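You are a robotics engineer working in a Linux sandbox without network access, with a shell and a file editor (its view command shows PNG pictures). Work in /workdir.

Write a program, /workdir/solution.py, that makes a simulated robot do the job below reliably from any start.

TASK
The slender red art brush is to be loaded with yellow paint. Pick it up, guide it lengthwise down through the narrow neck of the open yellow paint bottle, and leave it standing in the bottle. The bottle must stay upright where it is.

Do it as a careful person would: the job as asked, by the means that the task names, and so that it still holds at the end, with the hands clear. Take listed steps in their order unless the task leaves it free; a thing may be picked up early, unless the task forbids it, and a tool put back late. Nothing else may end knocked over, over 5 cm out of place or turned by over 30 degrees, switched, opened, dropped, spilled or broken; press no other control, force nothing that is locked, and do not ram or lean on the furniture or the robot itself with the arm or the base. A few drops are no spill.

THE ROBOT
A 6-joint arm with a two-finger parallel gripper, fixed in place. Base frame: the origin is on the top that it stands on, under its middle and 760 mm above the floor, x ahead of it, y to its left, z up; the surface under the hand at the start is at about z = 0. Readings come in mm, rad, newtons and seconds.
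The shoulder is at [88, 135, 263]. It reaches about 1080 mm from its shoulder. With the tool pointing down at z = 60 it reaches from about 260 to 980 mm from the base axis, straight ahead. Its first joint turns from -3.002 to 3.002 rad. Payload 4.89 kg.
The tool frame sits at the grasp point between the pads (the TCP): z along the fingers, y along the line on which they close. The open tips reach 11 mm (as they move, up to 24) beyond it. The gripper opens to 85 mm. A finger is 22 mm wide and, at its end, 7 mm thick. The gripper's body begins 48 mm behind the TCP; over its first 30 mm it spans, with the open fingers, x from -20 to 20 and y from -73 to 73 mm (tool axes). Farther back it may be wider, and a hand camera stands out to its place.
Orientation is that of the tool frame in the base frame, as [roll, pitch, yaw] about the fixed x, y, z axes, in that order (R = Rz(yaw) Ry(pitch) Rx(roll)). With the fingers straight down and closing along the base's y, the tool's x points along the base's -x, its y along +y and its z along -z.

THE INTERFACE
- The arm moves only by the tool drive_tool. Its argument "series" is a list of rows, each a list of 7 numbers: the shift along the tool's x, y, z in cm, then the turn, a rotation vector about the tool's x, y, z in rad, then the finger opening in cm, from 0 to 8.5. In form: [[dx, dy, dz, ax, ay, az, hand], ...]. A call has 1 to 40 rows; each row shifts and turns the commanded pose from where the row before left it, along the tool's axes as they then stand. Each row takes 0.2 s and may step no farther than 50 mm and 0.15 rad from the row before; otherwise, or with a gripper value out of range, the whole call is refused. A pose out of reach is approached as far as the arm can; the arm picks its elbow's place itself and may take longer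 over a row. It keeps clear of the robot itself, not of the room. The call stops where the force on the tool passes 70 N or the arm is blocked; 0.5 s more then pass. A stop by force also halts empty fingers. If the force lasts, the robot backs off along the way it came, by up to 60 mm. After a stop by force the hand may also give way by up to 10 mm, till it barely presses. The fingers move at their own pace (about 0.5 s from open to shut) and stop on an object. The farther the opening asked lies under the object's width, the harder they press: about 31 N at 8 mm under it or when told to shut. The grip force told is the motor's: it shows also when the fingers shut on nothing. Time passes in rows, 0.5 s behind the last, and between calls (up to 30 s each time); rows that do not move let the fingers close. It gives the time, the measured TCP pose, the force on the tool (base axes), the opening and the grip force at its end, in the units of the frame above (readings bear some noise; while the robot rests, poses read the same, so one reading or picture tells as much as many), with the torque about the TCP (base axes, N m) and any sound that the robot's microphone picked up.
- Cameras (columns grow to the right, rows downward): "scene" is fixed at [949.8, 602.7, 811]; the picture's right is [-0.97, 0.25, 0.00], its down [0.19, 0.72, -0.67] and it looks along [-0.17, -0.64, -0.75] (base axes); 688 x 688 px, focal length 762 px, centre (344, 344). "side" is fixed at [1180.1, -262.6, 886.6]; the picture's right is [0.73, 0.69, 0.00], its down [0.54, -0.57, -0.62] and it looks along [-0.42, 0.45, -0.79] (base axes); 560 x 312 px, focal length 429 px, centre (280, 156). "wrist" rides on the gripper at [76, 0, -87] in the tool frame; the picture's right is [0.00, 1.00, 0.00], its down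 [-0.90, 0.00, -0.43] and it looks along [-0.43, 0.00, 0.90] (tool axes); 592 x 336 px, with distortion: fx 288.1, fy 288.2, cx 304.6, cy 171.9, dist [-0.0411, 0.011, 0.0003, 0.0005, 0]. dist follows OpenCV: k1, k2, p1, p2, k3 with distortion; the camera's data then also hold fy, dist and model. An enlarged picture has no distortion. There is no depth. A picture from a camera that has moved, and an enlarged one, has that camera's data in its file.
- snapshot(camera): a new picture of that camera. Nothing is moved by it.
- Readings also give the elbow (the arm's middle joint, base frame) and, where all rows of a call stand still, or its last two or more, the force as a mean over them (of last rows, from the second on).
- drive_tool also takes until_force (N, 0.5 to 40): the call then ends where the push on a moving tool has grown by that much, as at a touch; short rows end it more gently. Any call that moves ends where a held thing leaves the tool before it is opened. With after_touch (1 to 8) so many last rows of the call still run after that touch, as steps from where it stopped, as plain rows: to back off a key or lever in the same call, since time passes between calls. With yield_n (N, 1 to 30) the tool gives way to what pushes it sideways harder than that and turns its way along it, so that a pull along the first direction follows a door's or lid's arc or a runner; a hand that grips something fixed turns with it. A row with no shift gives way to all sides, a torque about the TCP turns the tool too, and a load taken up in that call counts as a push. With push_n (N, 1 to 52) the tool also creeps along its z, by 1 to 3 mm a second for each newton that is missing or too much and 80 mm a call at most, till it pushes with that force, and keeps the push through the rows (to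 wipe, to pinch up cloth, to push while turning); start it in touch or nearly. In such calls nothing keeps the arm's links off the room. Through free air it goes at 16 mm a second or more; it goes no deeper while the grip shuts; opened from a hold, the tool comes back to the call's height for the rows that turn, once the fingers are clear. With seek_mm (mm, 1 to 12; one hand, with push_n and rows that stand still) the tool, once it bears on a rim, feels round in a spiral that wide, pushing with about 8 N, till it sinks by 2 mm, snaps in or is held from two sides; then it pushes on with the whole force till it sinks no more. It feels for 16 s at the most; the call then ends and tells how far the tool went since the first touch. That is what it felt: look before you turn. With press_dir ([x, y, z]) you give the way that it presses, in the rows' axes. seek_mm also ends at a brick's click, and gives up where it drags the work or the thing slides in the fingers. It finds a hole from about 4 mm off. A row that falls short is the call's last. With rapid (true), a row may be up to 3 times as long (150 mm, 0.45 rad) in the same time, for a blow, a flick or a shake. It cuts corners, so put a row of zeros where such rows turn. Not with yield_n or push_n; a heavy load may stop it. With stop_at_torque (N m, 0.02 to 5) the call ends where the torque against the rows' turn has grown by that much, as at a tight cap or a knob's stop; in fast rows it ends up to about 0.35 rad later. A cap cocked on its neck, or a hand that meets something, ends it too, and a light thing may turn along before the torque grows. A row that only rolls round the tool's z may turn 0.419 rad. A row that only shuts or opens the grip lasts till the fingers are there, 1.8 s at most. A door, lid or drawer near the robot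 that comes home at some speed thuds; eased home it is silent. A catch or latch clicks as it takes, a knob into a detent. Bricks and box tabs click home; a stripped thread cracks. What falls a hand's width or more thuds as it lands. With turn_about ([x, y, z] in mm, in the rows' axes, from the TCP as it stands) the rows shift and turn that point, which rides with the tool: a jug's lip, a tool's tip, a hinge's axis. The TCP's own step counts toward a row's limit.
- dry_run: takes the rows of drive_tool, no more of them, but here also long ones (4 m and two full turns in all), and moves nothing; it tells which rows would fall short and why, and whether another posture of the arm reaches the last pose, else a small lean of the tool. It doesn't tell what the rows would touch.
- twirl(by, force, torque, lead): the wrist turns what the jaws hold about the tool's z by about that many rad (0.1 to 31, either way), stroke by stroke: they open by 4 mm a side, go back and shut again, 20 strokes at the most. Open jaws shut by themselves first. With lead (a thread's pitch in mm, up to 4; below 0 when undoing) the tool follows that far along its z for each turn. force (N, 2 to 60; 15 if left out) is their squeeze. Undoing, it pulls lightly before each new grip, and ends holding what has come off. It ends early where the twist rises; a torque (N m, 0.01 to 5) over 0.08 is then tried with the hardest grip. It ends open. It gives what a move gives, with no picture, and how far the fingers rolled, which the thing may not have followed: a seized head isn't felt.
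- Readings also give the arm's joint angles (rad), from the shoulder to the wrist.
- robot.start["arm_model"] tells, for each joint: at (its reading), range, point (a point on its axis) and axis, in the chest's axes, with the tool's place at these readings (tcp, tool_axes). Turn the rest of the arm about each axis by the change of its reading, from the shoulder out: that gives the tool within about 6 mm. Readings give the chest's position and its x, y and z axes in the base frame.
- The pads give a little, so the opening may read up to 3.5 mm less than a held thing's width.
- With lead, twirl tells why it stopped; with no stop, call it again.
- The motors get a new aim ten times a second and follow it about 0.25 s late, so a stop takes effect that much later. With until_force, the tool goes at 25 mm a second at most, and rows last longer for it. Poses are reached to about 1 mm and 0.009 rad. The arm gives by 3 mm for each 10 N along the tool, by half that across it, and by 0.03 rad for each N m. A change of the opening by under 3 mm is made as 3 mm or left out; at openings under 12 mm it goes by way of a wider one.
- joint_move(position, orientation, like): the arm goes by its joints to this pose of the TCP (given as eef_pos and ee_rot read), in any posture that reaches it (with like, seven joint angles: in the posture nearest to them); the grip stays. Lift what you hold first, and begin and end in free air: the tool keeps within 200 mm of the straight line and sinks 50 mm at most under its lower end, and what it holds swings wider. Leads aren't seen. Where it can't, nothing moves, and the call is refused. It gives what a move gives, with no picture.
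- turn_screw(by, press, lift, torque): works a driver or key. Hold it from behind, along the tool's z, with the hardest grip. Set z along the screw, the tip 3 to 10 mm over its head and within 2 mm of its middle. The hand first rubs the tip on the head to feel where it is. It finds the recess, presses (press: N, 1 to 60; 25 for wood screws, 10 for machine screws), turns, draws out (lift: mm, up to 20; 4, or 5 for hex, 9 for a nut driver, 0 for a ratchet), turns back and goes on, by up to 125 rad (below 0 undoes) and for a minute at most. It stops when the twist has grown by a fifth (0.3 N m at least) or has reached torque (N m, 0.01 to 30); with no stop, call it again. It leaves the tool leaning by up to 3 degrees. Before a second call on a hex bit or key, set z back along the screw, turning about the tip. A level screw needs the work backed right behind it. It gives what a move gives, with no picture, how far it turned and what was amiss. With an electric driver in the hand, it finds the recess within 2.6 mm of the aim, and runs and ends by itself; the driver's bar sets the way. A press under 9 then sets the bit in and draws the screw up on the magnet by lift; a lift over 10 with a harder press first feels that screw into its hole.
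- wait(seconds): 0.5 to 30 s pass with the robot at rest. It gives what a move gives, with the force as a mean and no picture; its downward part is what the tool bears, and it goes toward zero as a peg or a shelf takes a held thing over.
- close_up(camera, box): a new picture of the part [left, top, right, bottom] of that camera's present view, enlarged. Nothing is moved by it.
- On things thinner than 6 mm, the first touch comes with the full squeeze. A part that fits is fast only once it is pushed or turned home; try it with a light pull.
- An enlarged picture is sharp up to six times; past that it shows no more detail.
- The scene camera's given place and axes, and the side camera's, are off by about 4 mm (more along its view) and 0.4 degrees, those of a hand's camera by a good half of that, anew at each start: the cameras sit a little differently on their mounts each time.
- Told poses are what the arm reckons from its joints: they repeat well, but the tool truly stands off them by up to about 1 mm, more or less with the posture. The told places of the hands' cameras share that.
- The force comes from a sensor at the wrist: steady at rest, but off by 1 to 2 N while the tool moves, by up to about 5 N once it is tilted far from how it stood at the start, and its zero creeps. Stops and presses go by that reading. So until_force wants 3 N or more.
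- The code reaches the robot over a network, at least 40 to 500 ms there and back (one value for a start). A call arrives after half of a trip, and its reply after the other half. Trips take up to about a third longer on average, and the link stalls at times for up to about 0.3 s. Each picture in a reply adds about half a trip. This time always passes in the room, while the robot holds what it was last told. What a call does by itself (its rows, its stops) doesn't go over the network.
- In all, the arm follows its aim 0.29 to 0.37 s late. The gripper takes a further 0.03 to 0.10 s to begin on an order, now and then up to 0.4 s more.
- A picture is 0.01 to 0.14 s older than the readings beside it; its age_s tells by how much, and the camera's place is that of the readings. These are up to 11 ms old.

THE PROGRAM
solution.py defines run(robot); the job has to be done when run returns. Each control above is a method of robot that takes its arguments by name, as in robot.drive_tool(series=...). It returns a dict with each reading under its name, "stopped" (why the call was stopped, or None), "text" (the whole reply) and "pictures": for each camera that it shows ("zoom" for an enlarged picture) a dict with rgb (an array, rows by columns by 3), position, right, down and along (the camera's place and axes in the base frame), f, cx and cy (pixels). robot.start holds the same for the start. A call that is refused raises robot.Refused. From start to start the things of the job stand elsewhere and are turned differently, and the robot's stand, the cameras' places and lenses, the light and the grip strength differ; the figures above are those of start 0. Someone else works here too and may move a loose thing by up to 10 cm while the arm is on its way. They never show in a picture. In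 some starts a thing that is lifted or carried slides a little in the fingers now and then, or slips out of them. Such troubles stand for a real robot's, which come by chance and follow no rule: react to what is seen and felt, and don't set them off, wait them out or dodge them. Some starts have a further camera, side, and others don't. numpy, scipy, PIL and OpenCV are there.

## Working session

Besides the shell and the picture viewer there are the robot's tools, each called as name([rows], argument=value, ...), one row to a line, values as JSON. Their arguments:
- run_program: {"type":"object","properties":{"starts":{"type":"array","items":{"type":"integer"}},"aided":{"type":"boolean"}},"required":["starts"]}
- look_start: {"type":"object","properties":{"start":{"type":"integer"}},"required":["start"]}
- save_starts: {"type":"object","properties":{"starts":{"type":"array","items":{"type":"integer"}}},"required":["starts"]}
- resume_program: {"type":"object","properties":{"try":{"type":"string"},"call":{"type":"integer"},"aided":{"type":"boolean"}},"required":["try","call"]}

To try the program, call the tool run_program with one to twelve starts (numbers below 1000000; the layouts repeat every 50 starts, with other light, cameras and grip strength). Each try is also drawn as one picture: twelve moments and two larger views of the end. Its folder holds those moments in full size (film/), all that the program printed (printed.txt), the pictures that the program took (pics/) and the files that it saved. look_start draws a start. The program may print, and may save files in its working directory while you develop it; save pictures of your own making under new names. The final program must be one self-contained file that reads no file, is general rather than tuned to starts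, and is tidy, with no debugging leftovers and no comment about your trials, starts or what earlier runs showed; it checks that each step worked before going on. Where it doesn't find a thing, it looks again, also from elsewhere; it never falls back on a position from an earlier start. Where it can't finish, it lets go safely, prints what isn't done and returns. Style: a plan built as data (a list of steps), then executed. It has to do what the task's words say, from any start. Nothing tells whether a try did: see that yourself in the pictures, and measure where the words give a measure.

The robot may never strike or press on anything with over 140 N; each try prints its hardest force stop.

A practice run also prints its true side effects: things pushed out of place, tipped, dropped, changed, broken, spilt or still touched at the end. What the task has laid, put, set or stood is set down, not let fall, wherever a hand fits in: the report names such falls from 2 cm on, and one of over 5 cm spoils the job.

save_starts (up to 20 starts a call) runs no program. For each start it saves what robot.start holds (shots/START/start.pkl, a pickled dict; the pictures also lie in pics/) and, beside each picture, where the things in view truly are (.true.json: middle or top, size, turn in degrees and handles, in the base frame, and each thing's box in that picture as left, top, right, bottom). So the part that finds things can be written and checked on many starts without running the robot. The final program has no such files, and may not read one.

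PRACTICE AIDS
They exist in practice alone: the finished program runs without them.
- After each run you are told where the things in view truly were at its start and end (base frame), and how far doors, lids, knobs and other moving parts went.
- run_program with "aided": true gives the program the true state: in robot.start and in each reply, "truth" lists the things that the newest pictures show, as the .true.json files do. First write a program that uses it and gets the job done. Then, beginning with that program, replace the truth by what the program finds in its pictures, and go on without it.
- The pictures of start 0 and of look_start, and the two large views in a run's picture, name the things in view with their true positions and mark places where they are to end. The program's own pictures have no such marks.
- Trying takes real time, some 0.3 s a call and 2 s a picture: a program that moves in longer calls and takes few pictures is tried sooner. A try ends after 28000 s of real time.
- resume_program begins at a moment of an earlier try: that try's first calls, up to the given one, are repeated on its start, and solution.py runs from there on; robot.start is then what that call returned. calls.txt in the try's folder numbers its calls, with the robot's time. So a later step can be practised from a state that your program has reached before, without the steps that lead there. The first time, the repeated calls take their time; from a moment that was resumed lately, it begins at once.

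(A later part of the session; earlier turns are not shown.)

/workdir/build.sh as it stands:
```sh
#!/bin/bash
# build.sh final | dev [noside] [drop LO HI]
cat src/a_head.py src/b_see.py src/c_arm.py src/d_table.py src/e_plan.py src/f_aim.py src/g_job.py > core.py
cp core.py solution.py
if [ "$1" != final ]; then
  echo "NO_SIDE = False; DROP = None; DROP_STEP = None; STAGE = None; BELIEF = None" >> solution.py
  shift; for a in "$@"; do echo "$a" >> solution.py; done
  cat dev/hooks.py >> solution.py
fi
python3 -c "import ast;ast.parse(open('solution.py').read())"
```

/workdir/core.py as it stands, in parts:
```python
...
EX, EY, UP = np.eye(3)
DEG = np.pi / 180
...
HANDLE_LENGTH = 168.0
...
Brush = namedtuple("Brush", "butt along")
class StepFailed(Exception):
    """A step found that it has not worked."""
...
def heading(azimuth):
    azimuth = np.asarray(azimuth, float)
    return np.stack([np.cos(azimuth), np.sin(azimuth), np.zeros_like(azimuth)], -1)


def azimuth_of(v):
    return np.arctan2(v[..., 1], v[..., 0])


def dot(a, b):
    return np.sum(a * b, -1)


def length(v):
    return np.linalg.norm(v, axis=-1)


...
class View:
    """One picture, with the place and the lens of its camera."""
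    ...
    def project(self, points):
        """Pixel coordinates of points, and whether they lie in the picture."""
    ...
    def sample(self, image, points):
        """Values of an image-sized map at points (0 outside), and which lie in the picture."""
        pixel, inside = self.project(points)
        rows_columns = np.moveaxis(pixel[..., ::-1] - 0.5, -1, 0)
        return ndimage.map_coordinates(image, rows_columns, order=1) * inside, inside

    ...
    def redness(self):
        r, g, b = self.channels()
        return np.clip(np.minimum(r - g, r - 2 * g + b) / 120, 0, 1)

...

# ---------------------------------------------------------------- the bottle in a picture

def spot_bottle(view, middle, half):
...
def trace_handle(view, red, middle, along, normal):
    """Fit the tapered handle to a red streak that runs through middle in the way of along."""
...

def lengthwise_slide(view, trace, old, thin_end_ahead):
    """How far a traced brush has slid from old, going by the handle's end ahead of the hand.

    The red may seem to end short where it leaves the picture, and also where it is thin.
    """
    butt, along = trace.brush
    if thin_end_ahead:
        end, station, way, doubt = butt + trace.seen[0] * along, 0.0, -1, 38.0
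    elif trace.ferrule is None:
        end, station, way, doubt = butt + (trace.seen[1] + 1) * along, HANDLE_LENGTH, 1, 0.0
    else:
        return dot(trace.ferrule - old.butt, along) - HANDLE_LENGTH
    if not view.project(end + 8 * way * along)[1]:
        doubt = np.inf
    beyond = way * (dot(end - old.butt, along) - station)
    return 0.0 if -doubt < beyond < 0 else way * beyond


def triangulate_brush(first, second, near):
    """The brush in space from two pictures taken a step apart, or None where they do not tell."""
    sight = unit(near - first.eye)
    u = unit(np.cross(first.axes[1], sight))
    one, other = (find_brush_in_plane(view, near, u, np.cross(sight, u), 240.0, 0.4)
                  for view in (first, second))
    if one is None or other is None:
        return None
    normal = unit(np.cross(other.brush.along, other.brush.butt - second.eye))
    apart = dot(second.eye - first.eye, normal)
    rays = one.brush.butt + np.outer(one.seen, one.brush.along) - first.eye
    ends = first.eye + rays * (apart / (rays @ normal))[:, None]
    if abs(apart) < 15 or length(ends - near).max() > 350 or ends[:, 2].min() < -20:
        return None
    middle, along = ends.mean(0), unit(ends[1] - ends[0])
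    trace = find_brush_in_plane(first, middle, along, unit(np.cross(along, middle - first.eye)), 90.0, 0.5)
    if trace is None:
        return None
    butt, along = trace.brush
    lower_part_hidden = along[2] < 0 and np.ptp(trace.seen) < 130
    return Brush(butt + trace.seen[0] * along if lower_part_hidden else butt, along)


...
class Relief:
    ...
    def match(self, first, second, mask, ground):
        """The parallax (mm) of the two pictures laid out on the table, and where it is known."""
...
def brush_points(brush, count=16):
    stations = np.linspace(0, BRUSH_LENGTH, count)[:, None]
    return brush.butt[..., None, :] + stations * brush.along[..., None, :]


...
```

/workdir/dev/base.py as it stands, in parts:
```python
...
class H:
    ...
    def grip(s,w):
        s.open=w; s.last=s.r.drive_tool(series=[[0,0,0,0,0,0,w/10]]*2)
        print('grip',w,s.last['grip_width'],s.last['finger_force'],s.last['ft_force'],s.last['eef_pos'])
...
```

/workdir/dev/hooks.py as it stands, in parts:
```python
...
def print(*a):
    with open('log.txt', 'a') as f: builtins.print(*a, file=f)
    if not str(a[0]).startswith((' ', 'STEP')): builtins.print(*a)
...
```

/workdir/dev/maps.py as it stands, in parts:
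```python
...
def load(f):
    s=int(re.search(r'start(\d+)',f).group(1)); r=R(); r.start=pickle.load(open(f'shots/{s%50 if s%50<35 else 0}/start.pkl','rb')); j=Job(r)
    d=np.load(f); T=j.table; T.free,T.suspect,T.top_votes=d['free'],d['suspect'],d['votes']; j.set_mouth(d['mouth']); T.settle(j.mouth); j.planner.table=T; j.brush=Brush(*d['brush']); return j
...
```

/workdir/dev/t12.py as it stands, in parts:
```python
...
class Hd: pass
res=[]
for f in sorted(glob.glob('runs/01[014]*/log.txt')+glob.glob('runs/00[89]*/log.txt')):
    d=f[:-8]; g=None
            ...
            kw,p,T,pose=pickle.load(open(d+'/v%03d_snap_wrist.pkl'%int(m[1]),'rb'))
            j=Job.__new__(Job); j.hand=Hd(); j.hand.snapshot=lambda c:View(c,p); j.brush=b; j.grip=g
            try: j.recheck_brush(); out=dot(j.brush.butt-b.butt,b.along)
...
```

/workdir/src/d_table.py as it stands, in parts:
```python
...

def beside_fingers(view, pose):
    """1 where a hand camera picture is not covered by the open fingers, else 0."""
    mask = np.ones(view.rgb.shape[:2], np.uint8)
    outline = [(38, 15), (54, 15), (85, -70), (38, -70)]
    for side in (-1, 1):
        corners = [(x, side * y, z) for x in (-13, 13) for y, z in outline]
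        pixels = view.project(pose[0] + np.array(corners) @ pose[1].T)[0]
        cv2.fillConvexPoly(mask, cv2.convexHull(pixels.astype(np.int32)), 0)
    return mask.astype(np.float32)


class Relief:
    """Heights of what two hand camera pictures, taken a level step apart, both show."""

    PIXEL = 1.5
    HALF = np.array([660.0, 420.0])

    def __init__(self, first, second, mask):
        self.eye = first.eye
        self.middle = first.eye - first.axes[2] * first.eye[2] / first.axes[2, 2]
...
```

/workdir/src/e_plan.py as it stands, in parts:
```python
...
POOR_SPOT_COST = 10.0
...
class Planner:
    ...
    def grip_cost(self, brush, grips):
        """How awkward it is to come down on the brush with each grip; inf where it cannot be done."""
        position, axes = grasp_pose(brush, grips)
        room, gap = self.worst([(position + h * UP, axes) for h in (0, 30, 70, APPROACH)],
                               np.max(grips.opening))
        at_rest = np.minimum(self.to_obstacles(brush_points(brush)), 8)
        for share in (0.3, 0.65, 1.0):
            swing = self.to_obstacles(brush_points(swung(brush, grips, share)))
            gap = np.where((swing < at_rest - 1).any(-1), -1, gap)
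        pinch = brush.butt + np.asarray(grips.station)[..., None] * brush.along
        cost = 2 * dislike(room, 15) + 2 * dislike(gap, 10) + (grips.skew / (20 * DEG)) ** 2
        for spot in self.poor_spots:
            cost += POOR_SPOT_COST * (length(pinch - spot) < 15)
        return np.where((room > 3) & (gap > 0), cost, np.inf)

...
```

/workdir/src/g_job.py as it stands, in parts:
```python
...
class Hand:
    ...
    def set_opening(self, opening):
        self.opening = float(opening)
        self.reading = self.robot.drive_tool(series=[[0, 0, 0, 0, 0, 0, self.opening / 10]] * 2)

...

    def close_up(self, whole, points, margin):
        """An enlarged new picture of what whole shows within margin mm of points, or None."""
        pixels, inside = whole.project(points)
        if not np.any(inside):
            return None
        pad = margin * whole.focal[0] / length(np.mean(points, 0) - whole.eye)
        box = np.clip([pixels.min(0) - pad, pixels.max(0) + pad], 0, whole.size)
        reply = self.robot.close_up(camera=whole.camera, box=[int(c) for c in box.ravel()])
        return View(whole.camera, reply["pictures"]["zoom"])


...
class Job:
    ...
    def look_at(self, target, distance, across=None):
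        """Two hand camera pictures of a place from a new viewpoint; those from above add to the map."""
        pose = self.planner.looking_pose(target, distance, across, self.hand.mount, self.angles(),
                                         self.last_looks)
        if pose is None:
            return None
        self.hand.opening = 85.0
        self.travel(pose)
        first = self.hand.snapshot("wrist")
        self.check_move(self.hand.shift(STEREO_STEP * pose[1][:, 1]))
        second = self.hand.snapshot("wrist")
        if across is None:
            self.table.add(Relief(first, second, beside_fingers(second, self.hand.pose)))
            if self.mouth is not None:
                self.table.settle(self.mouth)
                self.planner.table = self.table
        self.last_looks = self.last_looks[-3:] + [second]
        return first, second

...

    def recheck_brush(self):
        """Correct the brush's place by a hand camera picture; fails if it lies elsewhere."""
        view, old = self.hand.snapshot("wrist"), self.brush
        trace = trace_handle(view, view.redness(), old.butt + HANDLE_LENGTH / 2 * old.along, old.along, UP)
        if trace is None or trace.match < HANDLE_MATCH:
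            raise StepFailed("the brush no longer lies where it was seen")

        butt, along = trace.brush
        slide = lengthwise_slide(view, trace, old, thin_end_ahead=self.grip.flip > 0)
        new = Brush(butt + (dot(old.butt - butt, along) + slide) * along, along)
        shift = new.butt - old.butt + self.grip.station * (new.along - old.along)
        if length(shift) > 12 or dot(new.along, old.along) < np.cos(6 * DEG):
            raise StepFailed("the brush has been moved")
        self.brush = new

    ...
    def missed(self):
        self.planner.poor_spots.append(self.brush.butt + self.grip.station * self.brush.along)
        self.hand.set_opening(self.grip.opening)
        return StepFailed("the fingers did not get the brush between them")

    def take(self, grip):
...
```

run_program(starts=[54,4,22,72,122,18,28,30,7,8,23,24], aided=true)

```text
start 54: the program ran to its end; ended at 101 s after 82 calls; force stops 0; side effects: none; picture: runs/015_start54/film.png
truly, at the start (base frame, mm): art brush middle [1029.0, -44.0, 5.0], turned 101.0 degrees; yellow paint bottle middle [783.0, -83.0, 77.0], turned 73.0 degrees
truly, at the end (base frame, mm): art brush middle [782.0, -88.0, 116.0], turned 62.0 degrees; yellow paint bottle middle [783.0, -83.0, 77.0], turned 73.0 degrees; pencil middle [666.0, 0.0, 4.0], turned 0.0 degrees; yellow paint bottle cap middle [580.0, 130.0, 9.0], turned 0.0 degrees; white paint cup middle [865.0, 233.0, 40.0], turned 0.0 degrees
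The brush stands in the yellow paint bottle.

start 4: the program ran to its end; ended at 690 s after 426 calls; force stops 0; side effects: none; picture: runs/015_start4/film.png
truly, at the start (base frame, mm): art brush middle [1029.0, -44.0, 5.0], turned 101.0 degrees; yellow paint bottle middle [783.0, -83.0, 77.0], turned 73.0 degrees; pencil middle [666.0, 0.0, 4.0], turned 0.0 degrees; yellow paint bottle cap middle [580.0, 130.0, 9.0], turned 0.0 degrees
truly, at the end (base frame, mm): art brush middle [1109.0, -35.0, 5.0], turned 82.0 degrees; yellow paint bottle middle [783.0, -83.0, 77.0], turned 73.0 degrees; nearly empty white cup middle [1175.0, 235.0, 40.0], turned 0.0 degrees; white-tipped stir stick middle [1184.0, 244.0, 54.0], turned 45.0 degrees; white paint cup middle [865.0, 233.0, 40.0], turned 0.0 degrees; dial middle [1470.0, 40.0, 48.0], turned to 0.0 degrees (shut 0.0, open 355.0); kitchen timer middle [1470.0, 40.0, 17.0], turned -15.0 degrees; kitchen scale tare button middle [1439.0, 170.0, 19.0], slid to -0.0 (shut 0.0, open 2.0)
truly, parts that move: kitchen scale tare button slides from 0 (shut) to 2 (open) mm: -0 at the start, -0 to -0 on the way, -0 at the end; dial turns from 0 (shut) to 355 (open) degrees: 0 at the start, 0 to 0 on the way, 0 at the end
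lay the brush ready: the brush no longer lies where it was seen
lay the brush ready: the brush has been moved
lay the brush ready: the brush has been moved
lay the brush ready: the brush has been moved
lay the brush ready: the brush has been moved
lay the brush ready: the brush has been moved
lay the brush ready: the brush has been moved
lay the brush ready: the brush has been moved
lay the brush ready: the brush has been moved
lay the brush ready: the brush has been moved
lay the brush ready: the brush has been moved
lay the brush ready: the brush has been moved
lay the brush ready: the brush has been moved
lay the brush ready: the brush has been moved
lay the brush ready: the brush has been moved
lay the brush ready: the brush has been moved
lay the brush ready: the brush has been moved
lay the brush ready: the brush has been moved
lay the brush ready: the brush has been moved
lay the brush ready: the brush has been moved
Not done: the brush has not been seen standing in the bottle; stopped at: lay the brush ready

start 22: the program ran to its end; ended at 133 s after 98 calls; force stops 0; side effects: none; picture: runs/015_start22/film.png
truly, at the start (base frame, mm): art brush middle [1063.0, 57.0, 5.0], turned -101.0 degrees; yellow paint bottle middle [877.0, -68.0, 77.0], turned -65.0 degrees; torch gas wheel middle [200.0, 266.0, 162.0], turned to 0.0 degrees (shut 0.0, open 120.0); torch igniter button middle [200.0, 239.0, 135.0], slid to -0.0 (shut 0.0, open 6.0)
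truly, at the end (base frame, mm): art brush middle [875.0, -73.0, 116.0], turned 58.0 degrees; yellow paint bottle middle [877.0, -68.0, 77.0], turned -65.0 degrees; pencil middle [594.0, 0.0, 4.0], turned 0.0 degrees; yellow paint bottle cap middle [580.0, 130.0, 9.0], turned 0.0 degrees; white paint cup middle [865.0, 233.0, 40.0], turned 0.0 degrees
truly, parts that move: torch gas wheel turns from 0 (shut) to 120 (open) degrees: 0 at the start, 0 to 0 on the way, 0 at the end; torch igniter button slides from 0 (shut) to 6 (open) mm: -0 at the start, -0 to -0 on the way, -0 at the end; dial turns from 0 (shut) to 355 (open) degrees: 0 at the start, 0 to 0 on the way, 0 at the end
pick up the brush: the brush no longer lies where it was seen
The brush stands in the yellow paint bottle.

start 72: the program ran to its end; ended at 123 s after 83 calls; force stops 0; side effects: none; picture: runs/015_start72/film.png
truly, at the start (base frame, mm): art brush middle [1063.0, 57.0, 5.0], turned -101.0 degrees; yellow paint bottle middle [877.0, -68.0, 77.0], turned -65.0 degrees; torch gas wheel middle [200.0, 266.0, 162.0], turned to 0.0 degrees (shut 0.0, open 120.0); torch igniter button middle [200.0, 239.0, 135.0], slid to -0.0 (shut 0.0, open 6.0)
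truly, at the end (base frame, mm): art brush middle [872.0, -65.0, 116.0], turned -43.0 degrees; yellow paint bottle middle [877.0, -68.0, 77.0], turned -65.0 degrees; white paint cup middle [865.0, 233.0, 40.0], turned 0.0 degrees; pencil middle [594.0, 0.0, 4.0], turned 0.0 degrees; yellow paint bottle cap middle [580.0, 130.0, 9.0], turned 0.0 degrees
truly, parts that move: torch gas wheel turns from 0 (shut) to 120 (open) degrees: 0 at the start, 0 to 0 on the way, 0 at the end; torch igniter button slides from 0 (shut) to 6 (open) mm: -0 at the start, -0 to -0 on the way, -0 at the end; dial turns from 0 (shut) to 355 (open) degrees: 0 at the start, 0 to 0 on the way, 0 at the end
The brush stands in the yellow paint bottle.

start 122: the program ran to its end; ended at 134 s after 83 calls; force stops 0; side effects: none; picture: runs/015_start122/film.png
truly, at the start (base frame, mm): art brush middle [1063.0, 57.0, 5.0], turned -101.0 degrees; yellow paint bottle middle [877.0, -68.0, 77.0], turned -65.0 degrees
truly, at the end (base frame, mm): art brush middle [881.0, -65.0, 116.0], turned -138.0 degrees; yellow paint bottle middle [877.0, -68.0, 77.0], turned -65.0 degrees; pencil middle [594.0, 0.0, 4.0], turned 0.0 degrees; white paint cup middle [865.0, 233.0, 40.0], turned 0.0 degrees; yellow paint bottle cap middle [580.0, 130.0, 9.0], turned 0.0 degrees
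truly, parts that move: dial turns from 0 (shut) to 355 (open) degrees: 0 at the start, 0 to 0 on the way, 0 at the end
The brush stands in the yellow paint bottle.

start 18: the program ran to its end; ended at 111 s after 83 calls; force stops 0; side effects: none; picture: runs/015_start18/film.png
truly, at the start (base frame, mm): art brush middle [1057.0, 35.0, 5.0], turned 78.0 degrees; yellow paint bottle middle [720.0, 77.0, 77.0], turned 73.0 degrees
truly, at the end (base frame, mm): art brush middle [715.0, 73.0, 116.0], turned 32.0 degrees; yellow paint bottle middle [720.0, 77.0, 77.0], turned 73.0 degrees; yellow paint bottle cap middle [580.0, 130.0, 9.0], turned 0.0 degrees; pencil middle [578.0, 0.0, 4.0], turned 0.0 degrees; white paint cup middle [865.0, 233.0, 40.0], turned 0.0 degrees; layered paint cup middle [672.0, 386.0, 40.0], turned 0.0 degrees
truly, parts that move: dial turns from 0 (shut) to 355 (open) degrees: 0 at the start, 0 to 0 on the way, 0 at the end; kitchen scale tare button slides from 0 (shut) to 2 (open) mm: -0 at the start, -0 to -0 on the way, -0 at the end
The brush stands in the yellow paint bottle.

start 28: the program ran to its end; ended at 159 s after 109 calls; force stops 0; side effects: none; picture: runs/015_start28/film.png
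truly, at the start (base frame, mm): art brush middle [917.0, 18.0, 5.0], turned -23.0 degrees; yellow paint bottle middle [733.0, 92.0, 77.0], turned 72.0 degrees; torch gas wheel middle [200.0, 266.0, 162.0], turned to 0.0 degrees (shut 0.0, open 120.0); blank canvas middle [423.0, 528.0, 9.0], turned -1.0 degrees; gas torch middle [200.0, 292.0, 78.0], turned 0.0 degrees
truly, at the end (base frame, mm): art brush middle [727.0, 91.0, 116.0], turned 11.0 degrees; yellow paint bottle middle [733.0, 92.0, 77.0], turned 71.0 degrees; yellow paint bottle cap middle [580.0, 130.0, 9.0], turned 0.0 degrees; pencil middle [609.0, 0.0, 4.0], turned 0.0 degrees; white paint cup middle [865.0, 233.0, 40.0], turned 0.0 degrees; layered paint cup middle [672.0, 386.0, 40.0], turned 0.0 degrees; paint-stained planner sheet middle [694.0, 417.0, 0.0], its own corners [[531.0, 212.0, 0.0], [840.0, 199.0, 0.0], [857.0, 623.0, 0.0], [549.0, 636.0, 0.0]], 100% lying open
truly, parts that move: torch gas wheel turns from 0 (shut) to 120 (open) degrees: 0 at the start, 0 to 0 on the way, 0 at the end
lay the brush ready: the brush no longer lies where it was seen
The brush stands in the yellow paint bottle.

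start 30: the program ran to its end; ended at 138 s after 103 calls; force stops 0; side effects: none; picture: runs/015_start30/film.png
truly, at the start (base frame, mm): art brush middle [922.0, 100.0, 5.0], turned -151.0 degrees; yellow paint bottle middle [771.0, -8.0, 77.0], turned 18.0 degrees; torch gas wheel middle [200.0, 266.0, 162.0], turned to 0.0 degrees (shut 0.0, open 120.0); torch igniter button middle [200.0, 239.0, 135.0], slid to -0.0 (shut 0.0, open 6.0); yellow paint bottle cap middle [580.0, 130.0, 9.0], turned 0.0 degrees
truly, at the end (base frame, mm): art brush middle [776.0, -7.0, 116.0], turned -129.0 degrees; yellow paint bottle middle [771.0, -8.0, 77.0], turned 18.0 degrees; yellow paint bottle cap middle [580.0, 130.0, 9.0], turned 0.0 degrees; white paint cup middle [865.0, 233.0, 40.0], turned 0.0 degrees; pencil middle [563.0, 0.0, 4.0], turned 0.0 degrees; layered paint cup middle [672.0, 386.0, 40.0], turned 0.0 degrees
truly, parts that move: torch gas wheel turns from 0 (shut) to 120 (open) degrees: 0 at the start, 0 to 0 on the way, 0 at the end; torch igniter button slides from 0 (shut) to 6 (open) mm: -0 at the start, -0 to -0 on the way, -0 at the end
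pick up the brush: the brush no longer lies where it was seen
The brush stands in the yellow paint bottle.

start 7: the program ran to its end; ended at 80 s after 58 calls; force stops 0; side effects: none; picture: runs/015_start7/film.png
truly, at the start (base frame, mm): art brush middle [1014.0, 81.0, 5.0], turned -76.0 degrees; yellow paint bottle middle [796.0, -15.0, 77.0], turned 77.0 degrees; yellow paint bottle cap middle [580.0, 130.0, 9.0], turned 0.0 degrees; torch gas wheel middle [200.0, 266.0, 162.0], turned to 0.0 degrees (shut 0.0, open 120.0)
truly, at the end (base frame, mm): art brush middle [800.0, -13.0, 116.0], turned -130.0 degrees; yellow paint bottle middle [796.0, -15.0, 77.0], turned 77.0 degrees; pencil middle [654.0, 0.0, 4.0], turned 0.0 degrees; white paint cup middle [865.0, 233.0, 40.0], turned 0.0 degrees; yellow paint bottle cap middle [580.0, 130.0, 9.0], turned 0.0 degrees; layered paint cup middle [672.0, 386.0, 40.0], turned 0.0 degrees; orange-tipped stir stick middle [948.0, 377.0, 54.0], turned -125.0 degrees
truly, parts that move: torch gas wheel turns from 0 (shut) to 120 (open) degrees: 0 at the start, 0 to 0 on the way, 0 at the end
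The brush stands in the yellow paint bottle.

start 8: the program ran to its end; ended at 155 s after 108 calls; force stops 0; side effects: none; picture: runs/015_start8/film.png
truly, at the start (base frame, mm): art brush middle [999.0, 6.0, 5.0], turned -93.0 degrees; yellow paint bottle middle [849.0, -107.0, 77.0], turned 15.0 degrees
truly, at the end (base frame, mm): art brush middle [847.0, -102.0, 116.0], turned -56.0 degrees; yellow paint bottle middle [849.0, -107.0, 77.0], turned 15.0 degrees; pencil middle [604.0, 0.0, 4.0], turned 0.0 degrees; yellow paint bottle cap middle [580.0, 130.0, 9.0], turned 0.0 degrees; white paint cup middle [865.0, 233.0, 40.0], turned 0.0 degrees
truly, parts that move: kitchen scale tare button slides from 0 (shut) to 2 (open) mm: -0 at the start, -0 to -0 on the way, -0 at the end; dial turns from 0 (shut) to 355 (open) degrees: 0 at the start, 0 to 0 on the way, 0 at the end
lay the brush ready: the brush no longer lies where it was seen
The brush stands in the yellow paint bottle.

start 23: the program ran to its end; ended at 115 s after 84 calls; force stops 0; side effects: none; picture: runs/015_start23/film.png
truly, at the start (base frame, mm): art brush middle [916.0, 109.0, 5.0], turned 143.0 degrees; yellow paint bottle middle [651.0, 64.0, 77.0], turned 109.0 degrees; yellow paint bottle cap middle [580.0, 130.0, 9.0], turned 0.0 degrees; layered paint cup middle [672.0, 386.0, 40.0], turned 0.0 degrees; pencil middle [540.0, 0.0, 4.0], turned 0.0 degrees; white paint cup middle [865.0, 233.0, 40.0], turned 0.0 degrees
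truly, at the end (base frame, mm): art brush middle [648.0, 68.0, 116.0], turned -45.0 degrees; yellow paint bottle middle [651.0, 64.0, 77.0], turned 109.0 degrees; yellow paint bottle cap middle [580.0, 130.0, 9.0], turned 0.0 degrees; pencil middle [540.0, 0.0, 4.0], turned 0.0 degrees; layered paint cup middle [672.0, 386.0, 40.0], turned 0.0 degrees; torch gas wheel middle [200.0, 266.0, 162.0], turned to 0.0 degrees (shut 0.0, open 120.0); white paint cup middle [865.0, 233.0, 40.0], turned 0.0 degrees
truly, parts that move: torch gas wheel turns from 0 (shut) to 120 (open) degrees: 0 at the start, 0 to 0 on the way, 0 at the end
The brush stands in the yellow paint bottle.

start 24: the program ran to its end; ended at 121 s after 85 calls; force stops 0; side effects: none; picture: runs/015_start24/film.png
truly, at the start (base frame, mm): art brush middle [1048.0, -92.0, 5.0], turned 164.0 degrees; yellow paint bottle middle [1017.0, 131.0, 77.0], turned -140.0 degrees; torch gas wheel middle [150.0, 266.0, 162.0], turned to 0.0 degrees (shut 0.0, open 120.0); torch igniter button middle [150.0, 239.0, 135.0], slid to -0.0 (shut 0.0, open 6.0)
truly, at the end (base frame, mm): art brush middle [1019.0, 136.0, 116.0], turned -91.0 degrees; yellow paint bottle middle [1017.0, 131.0, 77.0], turned -140.0 degrees; white paint cup middle [815.0, 233.0, 40.0], turned 0.0 degrees; white-tipped stir stick middle [1134.0, 244.0, 54.0], turned 45.0 degrees; orange-tipped stir stick middle [898.0, 377.0, 54.0], turned -125.0 degrees; nearly empty white cup middle [1125.0, 235.0, 40.0], turned 0.0 degrees; orange paint cup middle [905.0, 387.0, 40.0], turned 0.0 degrees; teal-tipped stir stick middle [1032.0, 486.0, 54.0], turned 38.0 degrees; teal paint cup middle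 [1022.0, 478.0, 40.0], turned 0.0 degrees; drained green cup middle [915.0, 501.0, 40.0], turned 0.0 degrees
truly, parts that move: torch gas wheel turns from 0 (shut) to 120 (open) degrees: 0 at the start, 0 to 0 on the way, 0 at the end; torch igniter button slides from 0 (shut) to 6 (open) mm: -0 at the start, -0 to -0 on the way, -0 at the end; kitchen scale tare button slides from 0 (shut) to 2 (open) mm: -0 at the start, -0 to -0 on the way, -0 at the end
The brush stands in the yellow paint bottle.
```

```bash
cd /workdir && grep -v "drive t=" runs/015_start4/log.txt | head -50; grep "drive t=" runs/015_start4/log.txt | sed -n 10,40p
```

```text
STEP find the bottle
STEP find the brush
  TRI #7 near [1032.1  -45.8    4.7] None  tilt 0
  FOUND [1048.3 -155.4    4.7] 100.6 centre err [-1.4 -0.9 -0.3] true yaw 101.0 z [0.0, 10.0]
STEP survey the table
STEP lay the brush ready
  GRIP st 139 skew 14 flip 180 lean 32 open 26 room,gap [ 7.5 28.3]
  LOOK #24 [1050.8 -155.     4.7] 100.6 centre err [ 1.1 -0.4 -0.3] true yaw 101.0 z [0.0, 10.0]
  LOOK #26 [1050.9 -154.9    4.7] 100.7 centre err [ 1.  -0.4 -0.3] true yaw 101.0 z [0.0, 10.0]
  LOOK #28 [1050.9 -154.9    4.7] 100.7 centre err [-79.   -9.4  -0.3] true yaw 82.0 z [-1.0, 11.0]
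lay the brush ready: the brush no longer lies where it was seen
STEP find the brush
  TRI #33 near [1030.   -44.4    4.7] None  tilt 18
  FOUND [1090.  -144.8    4.7] 81.1 centre err [-1.6  1.4 -0.3] true yaw 82.0 z [-1.0, 11.0]
STEP survey the table
STEP lay the brush ready
  GRIP st 83 skew -49 flip 0 lean 56 open 48 room,gap [3.9 2. ]
  LOOK #49 [1090.  -144.8    4.7] 81.1 centre err [-1.6  1.4 -0.3] true yaw 82.0 z [-1.0, 11.0]
lay the brush ready: the brush has been moved
STEP find the brush
  TRI #53 near [1107.4  -33.6    4.7] (array([1089.9, -148.3,   -0.4]), array([14.6, 98.9,  3.1])) centre err [-2.6 -2.  -1.9] true yaw 82.0 z [-1.0, 11.0] tilt 18
  FOUND [1089.  -147.4    4.7] 81.2 centre err [-2.8 -1.2 -0.3] true yaw 82.0 z [-1.0, 11.0]
STEP survey the table
STEP lay the brush ready
  GRIP st 83 skew -49 flip 0 lean 56 open 48 room,gap [4.4 2. ]
  LOOK #69 [1089.  -147.4    4.7] 81.2 centre err [-2.8 -1.2 -0.3] true yaw 82.0 z [-1.0, 11.0]
lay the brush ready: the brush has been moved
STEP find the brush
  TRI #74 near [1106.2  -36.2    4.7] None  tilt 18
  FOUND [1089.8 -144.6    4.7] 81.1 centre err [-1.8  1.6 -0.3] true yaw 82.0 z [-1.0, 11.0]
STEP survey the table
STEP lay the brush ready
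  GRIP st 83 skew -49 flip 0 lean 56 open 48 room,gap [4.1 2. ]
  LOOK #90 [1089.8 -144.6    4.7] 81.1 centre err [-1.8  1.6 -0.3] true yaw 82.0 z [-1.0, 11.0]
lay the brush ready: the brush has been moved
STEP find the brush
  TRI #94 near [1107.2  -33.4    4.7] (array([1091.2, -147.7,   -3.8]), array([15. , 98.9,  1.5])) centre err [-1.  -1.5 -7.1] true yaw 82.0 z [-1.0, 11.0] tilt 18
  FOUND [1089.4 -147.9    4.7] 81.2 centre err [-2.4 -1.7 -0.3] true yaw 82.0 z [-1.0, 11.0]
STEP survey the table
STEP lay the brush ready
  GRIP st 69 skew -49 flip 0 lean 56 open 48 room,gap [4. 2.]
  LOOK #110 [1089.4 -147.9    4.7] 81.2 centre err [-2.4 -1.7 -0.3] true yaw 82.0 z [-1.0, 11.0]
lay the brush ready: the brush has been moved
STEP find the brush
  TRI #115 near [1106.6  -36.7    4.7] None  tilt 18
  FOUND [1089.4 -144.7    4.7] 81.1 centre err [-2.2  1.5 -0.3] true yaw 82.0 z [-1.0, 11.0]
STEP survey the table
STEP lay the brush ready
  GRIP st 69 skew -49 flip 0 lean 56 open 48 room,gap [4.5 2. ]
  LOOK #132 [1089.4 -144.7    4.7] 81.1 centre err [-2.2  1.5 -0.3] true yaw 82.0 z [-1.0, 11.0]
  #25 drive t=38 5 [1023.7, -15.7, 71.9] w 25.9 F [2.3, -3.4, 0.0]  
  #27 drive t=41 9 [1023.5, -15.4, 30.2] w 25.9 F [2.1, -3.2, -0.2]  
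  #29 drive t=43 7 [1024.0, -15.0, 129.9] w 25.9 F [2.6, -3.4, 0.0]  
  #30 drive t=45 6 [986.3, 4.2, 229.1] w 84.8 F [1.0, -1.0, 1.1]  
  #32 drive t=46 2 [966.9, -30.4, 229.4] w 84.8 F [0.5, -1.3, 0.9]  
  #34 drive t=51 7 [785.5, -19.7, 403.9] w 84.8 F [1.5, -1.4, -0.3]  
  #36 drive t=52 2 [747.3, -29.5, 404.0] w 84.8 F [0.8, -1.0, 0.2]  
  #39 drive t=55 6 [978.6, -6.7, 393.4] w 84.8 F [2.0, -2.9, 0.2]  
  #41 drive t=56 2 [950.4, -34.4, 393.8] w 84.8 F [2.4, -3.1, 0.7]  
  #43 drive t=62 15 [879.0, -136.7, 406.8] w 84.8 F [-0.2, 0.3, 1.7]  
  #45 drive t=63 2 [850.5, -108.5, 406.0] w 84.8 F [-0.6, 0.5, 1.7]  
  #47 drive t=72 31 [1090.2, -69.7, 132.0] w 48.0 F [0.0, 0.1, 4.9]  
  #50 drive t=74 5 [982.2, -82.0, 253.4] w 84.8 F [0.2, -0.1, 2.5]  
  #52 drive t=75 2 [1002.5, -116.9, 252.8] w 84.8 F [0.4, -0.2, 2.4]  
  #54 drive t=80 8 [720.8, -59.0, 353.4] w 84.8 F [0.7, -0.7, 1.3]  
  #56 drive t=81 2 [721.8, -99.2, 353.3] w 84.8 F [0.4, -0.7, 1.1]  
  #59 drive t=84 6 [912.4, -173.8, 394.9] w 84.8 F [0.4, -0.8, 2.7]  
  #61 drive t=86 2 [922.9, -211.7, 394.9] w 84.8 F [0.3, -1.0, 2.6]  
  #63 drive t=91 19 [849.6, 78.0, 405.7] w 84.8 F [1.2, -1.4, 0.8]  
  #65 drive t=92 2 [877.4, 106.1, 405.4] w 84.8 F [1.0, -1.3, 0.1]  
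  #67 drive t=99 20 [1091.4, -72.0, 132.8] w 48.0 F [1.1, -0.2, 5.2]  
  #70 drive t=108 40 [1028.2, 33.1, 233.6] w 84.8 F [1.0, -1.9, 2.1]  
  #71 drive t=110 8 [1001.7, 47.2, 252.7] w 84.8 F [1.2, -3.0, 1.2]  
  #73 drive t=111 2 [981.2, 12.4, 253.0] w 84.8 F [1.9, -2.6, 1.6]  
  #75 drive t=116 10 [801.0, -20.1, 404.7] w 84.8 F [1.0, -1.4, -0.5]  
  #77 drive t=118 2 [761.0, -19.9, 403.6] w 84.8 F [0.8, -1.7, -0.9]  
  #80 drive t=122 10 [946.7, -39.1, 394.7] w 84.8 F [1.3, -2.6, 1.5]  
  #82 drive t=123 2 [926.3, -74.2, 394.2] w 84.8 F [2.1, -2.4, 1.8]  
  #84 drive t=129 19 [851.2, -107.9, 406.4] w 84.8 F [0.0, 0.2, 1.9]  
  #86 drive t=130 2 [831.2, -73.4, 405.7] w 84.8 F [0.0, 0.0, 1.6]  
  #88 drive t=139 29 [1091.1, -69.9, 133.2] w 48.0 F [0.5, 0.2, 5.2]  
```

```bash
cd /workdir && cat > dev/t13.py <<'EOF'
import sys; sys.path.insert(0,'.')
from core import *
import glob,re,pickle
np.set_printoptions(precision=1,suppress=True,linewidth=200)
from PIL import Image
ims=[]
for d,n in [('015_start4',49),('015_start4',69),('015_start4',110),('015_start4',132)]:
    d='runs/'+d
    for l in open(d+'/log.txt'):
        m=re.match(r'  LOOK #(\d+) \[(.*?)\] (\S+) centre err \[(.*?)\]',l)
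        if m and int(m[1])==n:
            b=Brush(np.array(m[2].split(),float),heading(float(m[3])*DEG)); print(l)
    kw,p,T,pose=pickle.load(open(d+'/v%03d_snap_wrist.pkl'%n,'rb'))
    v=View('wrist',p)
    t=trace_handle(v,v.redness(),b.butt+84*b.along,b.along,UP)
    print(t)
    if t: print(lengthwise_slide(v,t,b,False), azimuth_of(t.brush.along)/DEG)
    im=np.array(p['rgb'],np.uint8).copy()
    for q in v.project(brush_points(b,10))[0]: cv2.circle(im,tuple(int(x) for x in q),2,(0,255,0),-1)
    ims.append(im)
Image.fromarray(np.vstack([np.hstack(ims[:2]),np.hstack(ims[2:])])).save('pics/a.png')
EOF
python3 dev/t13.py
```

```text
  LOOK #49 [1090.  -144.8    4.7] 81.1 centre err [-1.6  1.4 -0.3] true yaw 82.0 z [-1.0, 11.0]

Trace(brush=Brush(butt=array([1087.1, -165.6,    4.7]), along=array([0.2, 1. , 0. ])), match=np.float64(0.9674429495115389), seen=(np.float64(54.0), np.float64(167.0)), ferrule=array([1112.2,   -1.5,    4.7]))
-23.00060547309539 81.31230687493766
  LOOK #69 [1089.  -147.4    4.7] 81.2 centre err [-2.8 -1.2 -0.3] true yaw 82.0 z [-1.0, 11.0]

Trace(brush=Brush(butt=array([1086.4, -169.3,    4.7]), along=array([0.2, 1. , 0. ])), match=np.float64(0.9666954502425438), seen=(np.float64(58.0), np.float64(167.0)), ferrule=array([1111.4,   -5.2,    4.7]))
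-24.001152308472058 81.30899222241263
  LOOK #110 [1089.4 -147.9    4.7] 81.2 centre err [-2.4 -1.7 -0.3] true yaw 82.0 z [-1.0, 11.0]

Trace(brush=Brush(butt=array([1083.9, -185.5,    4.7]), along=array([0.2, 1. , 0. ])), match=np.float64(0.9068219856405585), seen=(np.float64(55.0), np.float64(167.0)), ferrule=array([1108.8,  -22.4,    4.7]))
-41.00035692154148 81.33466200617497
  LOOK #132 [1089.4 -144.7    4.7] 81.1 centre err [-2.2  1.5 -0.3] true yaw 82.0 z [-1.0, 11.0]

Trace(brush=Brush(butt=array([1085. , -179.4,    4.7]), along=array([0.2, 1. , 0. ])), match=np.float64(0.9362620933523182), seen=(np.float64(54.0), np.float64(167.0)), ferrule=array([1110. ,  -15.3,    4.7]))
-37.002925189800436 81.33137016341882
```

View /workdir/pics/a.png

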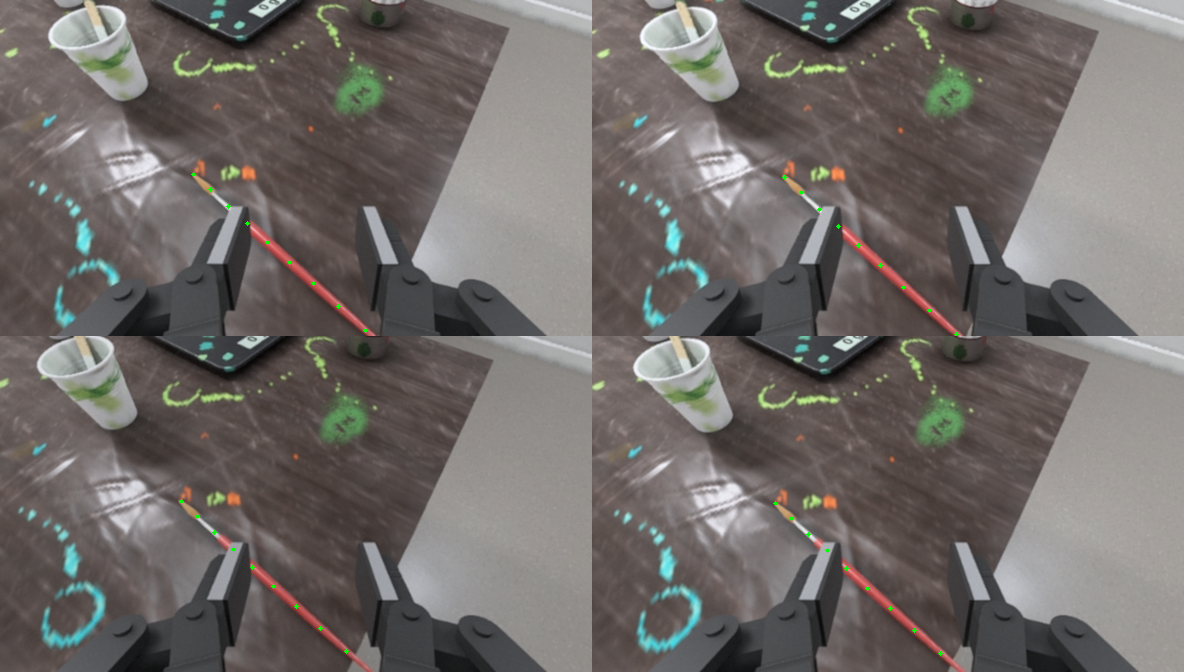

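```bash
cd /workdir && python3 - <<'EOF'
def sub(p, a, b):
    s=open(p).read(); assert s.count(a)==1,(p,a,s.count(a)); open(p,'w').write(s.replace(a,b))
d='src/d_table.py'
s=open(d).read()
a=s.index("def beside_fingers"); b=s.index("class Relief")
open(d,'w').write(s[:a]+s[b:])
sub('src/b_see.py','''# ---------------------------------------------------------------- the bottle in a picture
''','''def beside_fingers(view, pose, opening):
    """1 where a hand camera picture is not covered by the fingers, else 0."""
    mask = np.ones(view.rgb.shape[:2], np.uint8)
    inner, outer, tip = opening / 2 - 4.5, opening / 2 + 11.5, np.interp(opening, [0, 40, 85], [28, 26, 15])
    outline = [(inner, tip), (outer, tip), (85, -70), (inner, -70)]
    for side in (-1, 1):
        corners = [(x, side * y, z) for x in (-13, 13) for y, z in outline]
        pixels = view.project(pose[0] + np.array(corners) @ pose[1].T)[0]
        cv2.fillConvexPoly(mask, cv2.convexHull(pixels.astype(np.int32)), 0)
    return mask.astype(np.float32)


# ---------------------------------------------------------------- the bottle in a picture
''')
s=open('src/b_see.py').read()
a=s.index("def lengthwise_slide"); b=s.index("def triangulate_brush")
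open('src/b_see.py','w').write(s[:a]+'''def lengthwise_slide(view, uncovered, trace, old, thin_end_ahead):
    """How far a traced brush has slid from old, going by the handle's end ahead of the hand.

    The red may seem to end short where it goes out of sight, and also where it is thin.
    """
    butt, along = trace.brush
    if thin_end_ahead:
        end, station, way, doubt = butt + trace.seen[0] * along, 0.0, -1, 38.0
    else:
        end = butt + (trace.seen[1] + 1) * along if trace.ferrule is None else trace.ferrule
        station, way, doubt = HANDLE_LENGTH, 1, 0.0
    if view.sample(uncovered, end + np.outer([3, 8], way * along))[0].min() < 0.5:
        doubt = np.inf
    beyond = way * (dot(end - old.butt, along) - station)
    return 0.0 if -doubt < beyond < 0 else way * beyond


'''+s[b:])
g='src/g_job.py'
sub(g,"beside_fingers(second, self.hand.pose)","self.hand.uncovered(second)")
sub(g,'''    def close_up(self, whole''','''    def uncovered(self, view):
        return beside_fingers(view, self.pose, self.width)

    def close_up(self, whole''')
sub(g,"""        slide = lengthwise_slide(view, trace, old, thin_end_ahead=self.grip.flip > 0)
""","""        slide = lengthwise_slide(view, self.hand.uncovered(view), trace, old, self.grip.flip > 0)
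""")
sub(g,"""            raise StepFailed("the brush no longer lies where it was seen")

""","""            raise self.bad_spot(0.6, "the brush no longer lies where it was seen")
""")
sub(g,"""            raise StepFailed("the brush has been moved")
""","""            raise self.bad_spot(0.6, "the brush has been moved")
""")
sub(g,'''    def recheck_brush(self):''','''    def bad_spot(self, weight, problem):
        """A failure that makes later grips at the same spot less welcome."""
        self.planner.poor_spots.append((self.brush.butt + self.grip.station * self.brush.along, weight))
        return StepFailed(problem)

    def recheck_brush(self):''')
sub(g,'''        self.planner.poor_spots.append(self.brush.butt + self.grip.station * self.brush.along)
        self.hand.set_opening(self.grip.opening)
        return StepFailed("the fingers did not get the brush between them")
''','''        self.hand.set_opening(self.grip.opening)
        return self.bad_spot(1.0, "the fingers did not get the brush between them")
''')
sub('src/e_plan.py','''        for spot in self.poor_spots:
            cost += POOR_SPOT_COST * (length(pinch - spot) < 15)
''','''        for spot, weight in self.poor_spots:
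            cost += weight * POOR_SPOT_COST * (length(pinch - spot) < 15)
''')
sub('dev/t12.py',"j.brush=b; j.grip=g","j.brush=b; j.grip=g; j.hand.uncovered=lambda v:beside_fingers(v,pose,g.opening); j.planner=Hd(); j.planner.poor_spots=[]")
sub('dev/t12.py',"runs/01[014]*","runs/01[0145]*")
EOF
./build.sh dev && python3 dev/t12.py
cat > dev/t13.py <<'EOF'
import sys; sys.path.insert(0,'.')
from core import *
import glob,re,pickle
from PIL import Image
ims=[]
for d,n,o in [('015_start4',49,48),('015_start4',28,26),('015_start4',33,85),('014_start122',25,26)]:
    kw,p,T,pose=pickle.load(open('runs/'+d+'/v%03d_snap_wrist.pkl'%n,'rb'))
    v=View('wrist',p); m=beside_fingers(v,pose,o)
    im=np.array(p['rgb'],np.uint8).copy()
    im[(m>0)&~ndimage.binary_erosion(m>0,border_value=1)]=(0,255,0)
    ims.append(im)
Image.fromarray(np.vstack([np.hstack(ims[:2]),np.hstack(ims[2:])])).save('pics/a.png')
EOF
python3 dev/t13.py
```

```text
483 451 max shift 1.0000249589291788
('008_start22', 44, 0, 48.0, 136, 5.6, 't was seen')
('008_start8', 27, 1, 125.0, 71, 58.6, 't was seen')
('009_start23', 27, 1, 125.0, 70, 100.5, 't was seen')
('009_start7', 164, 0, 48.0, 135, 7.3, 't was seen')
('011_start24', 26, 1, 125.0, 71, 57.5, 't was seen')
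('011_start28', 27, 1, 125.0, 29, 77.5, 't was seen')
('011_start4', 25, 1, 139.0, 71, 60.4, 't was seen')
('014_start108', 25, 1, 125.0, 72, 63.4, 't was seen')
('014_start154', 25, 1, 139.0, 70, 81.9, 't was seen')
('014_start4', 26, 1, 139.0, 72, 57.9, 'been moved')
('014_start4', 28, 1, 139.0, 31, 61.9, 'been moved')
('014_start54', 25, 1, 139.0, 70, 59.0, 'been moved')
('014_start54', 27, 1, 139.0, 29, 92.2, 'been moved')
('015_start22', 44, 0, 48.0, 136, 5.8, 't was seen')
('015_start28', 27, 1, 125.0, 29, 59.1, 't was seen')
('015_start4', 28, 1, 139.0, 30, 79.6, 't was seen')
('015_start8', 27, 1, 125.0, 72, 56.6, 't was seen')
flip 98
```

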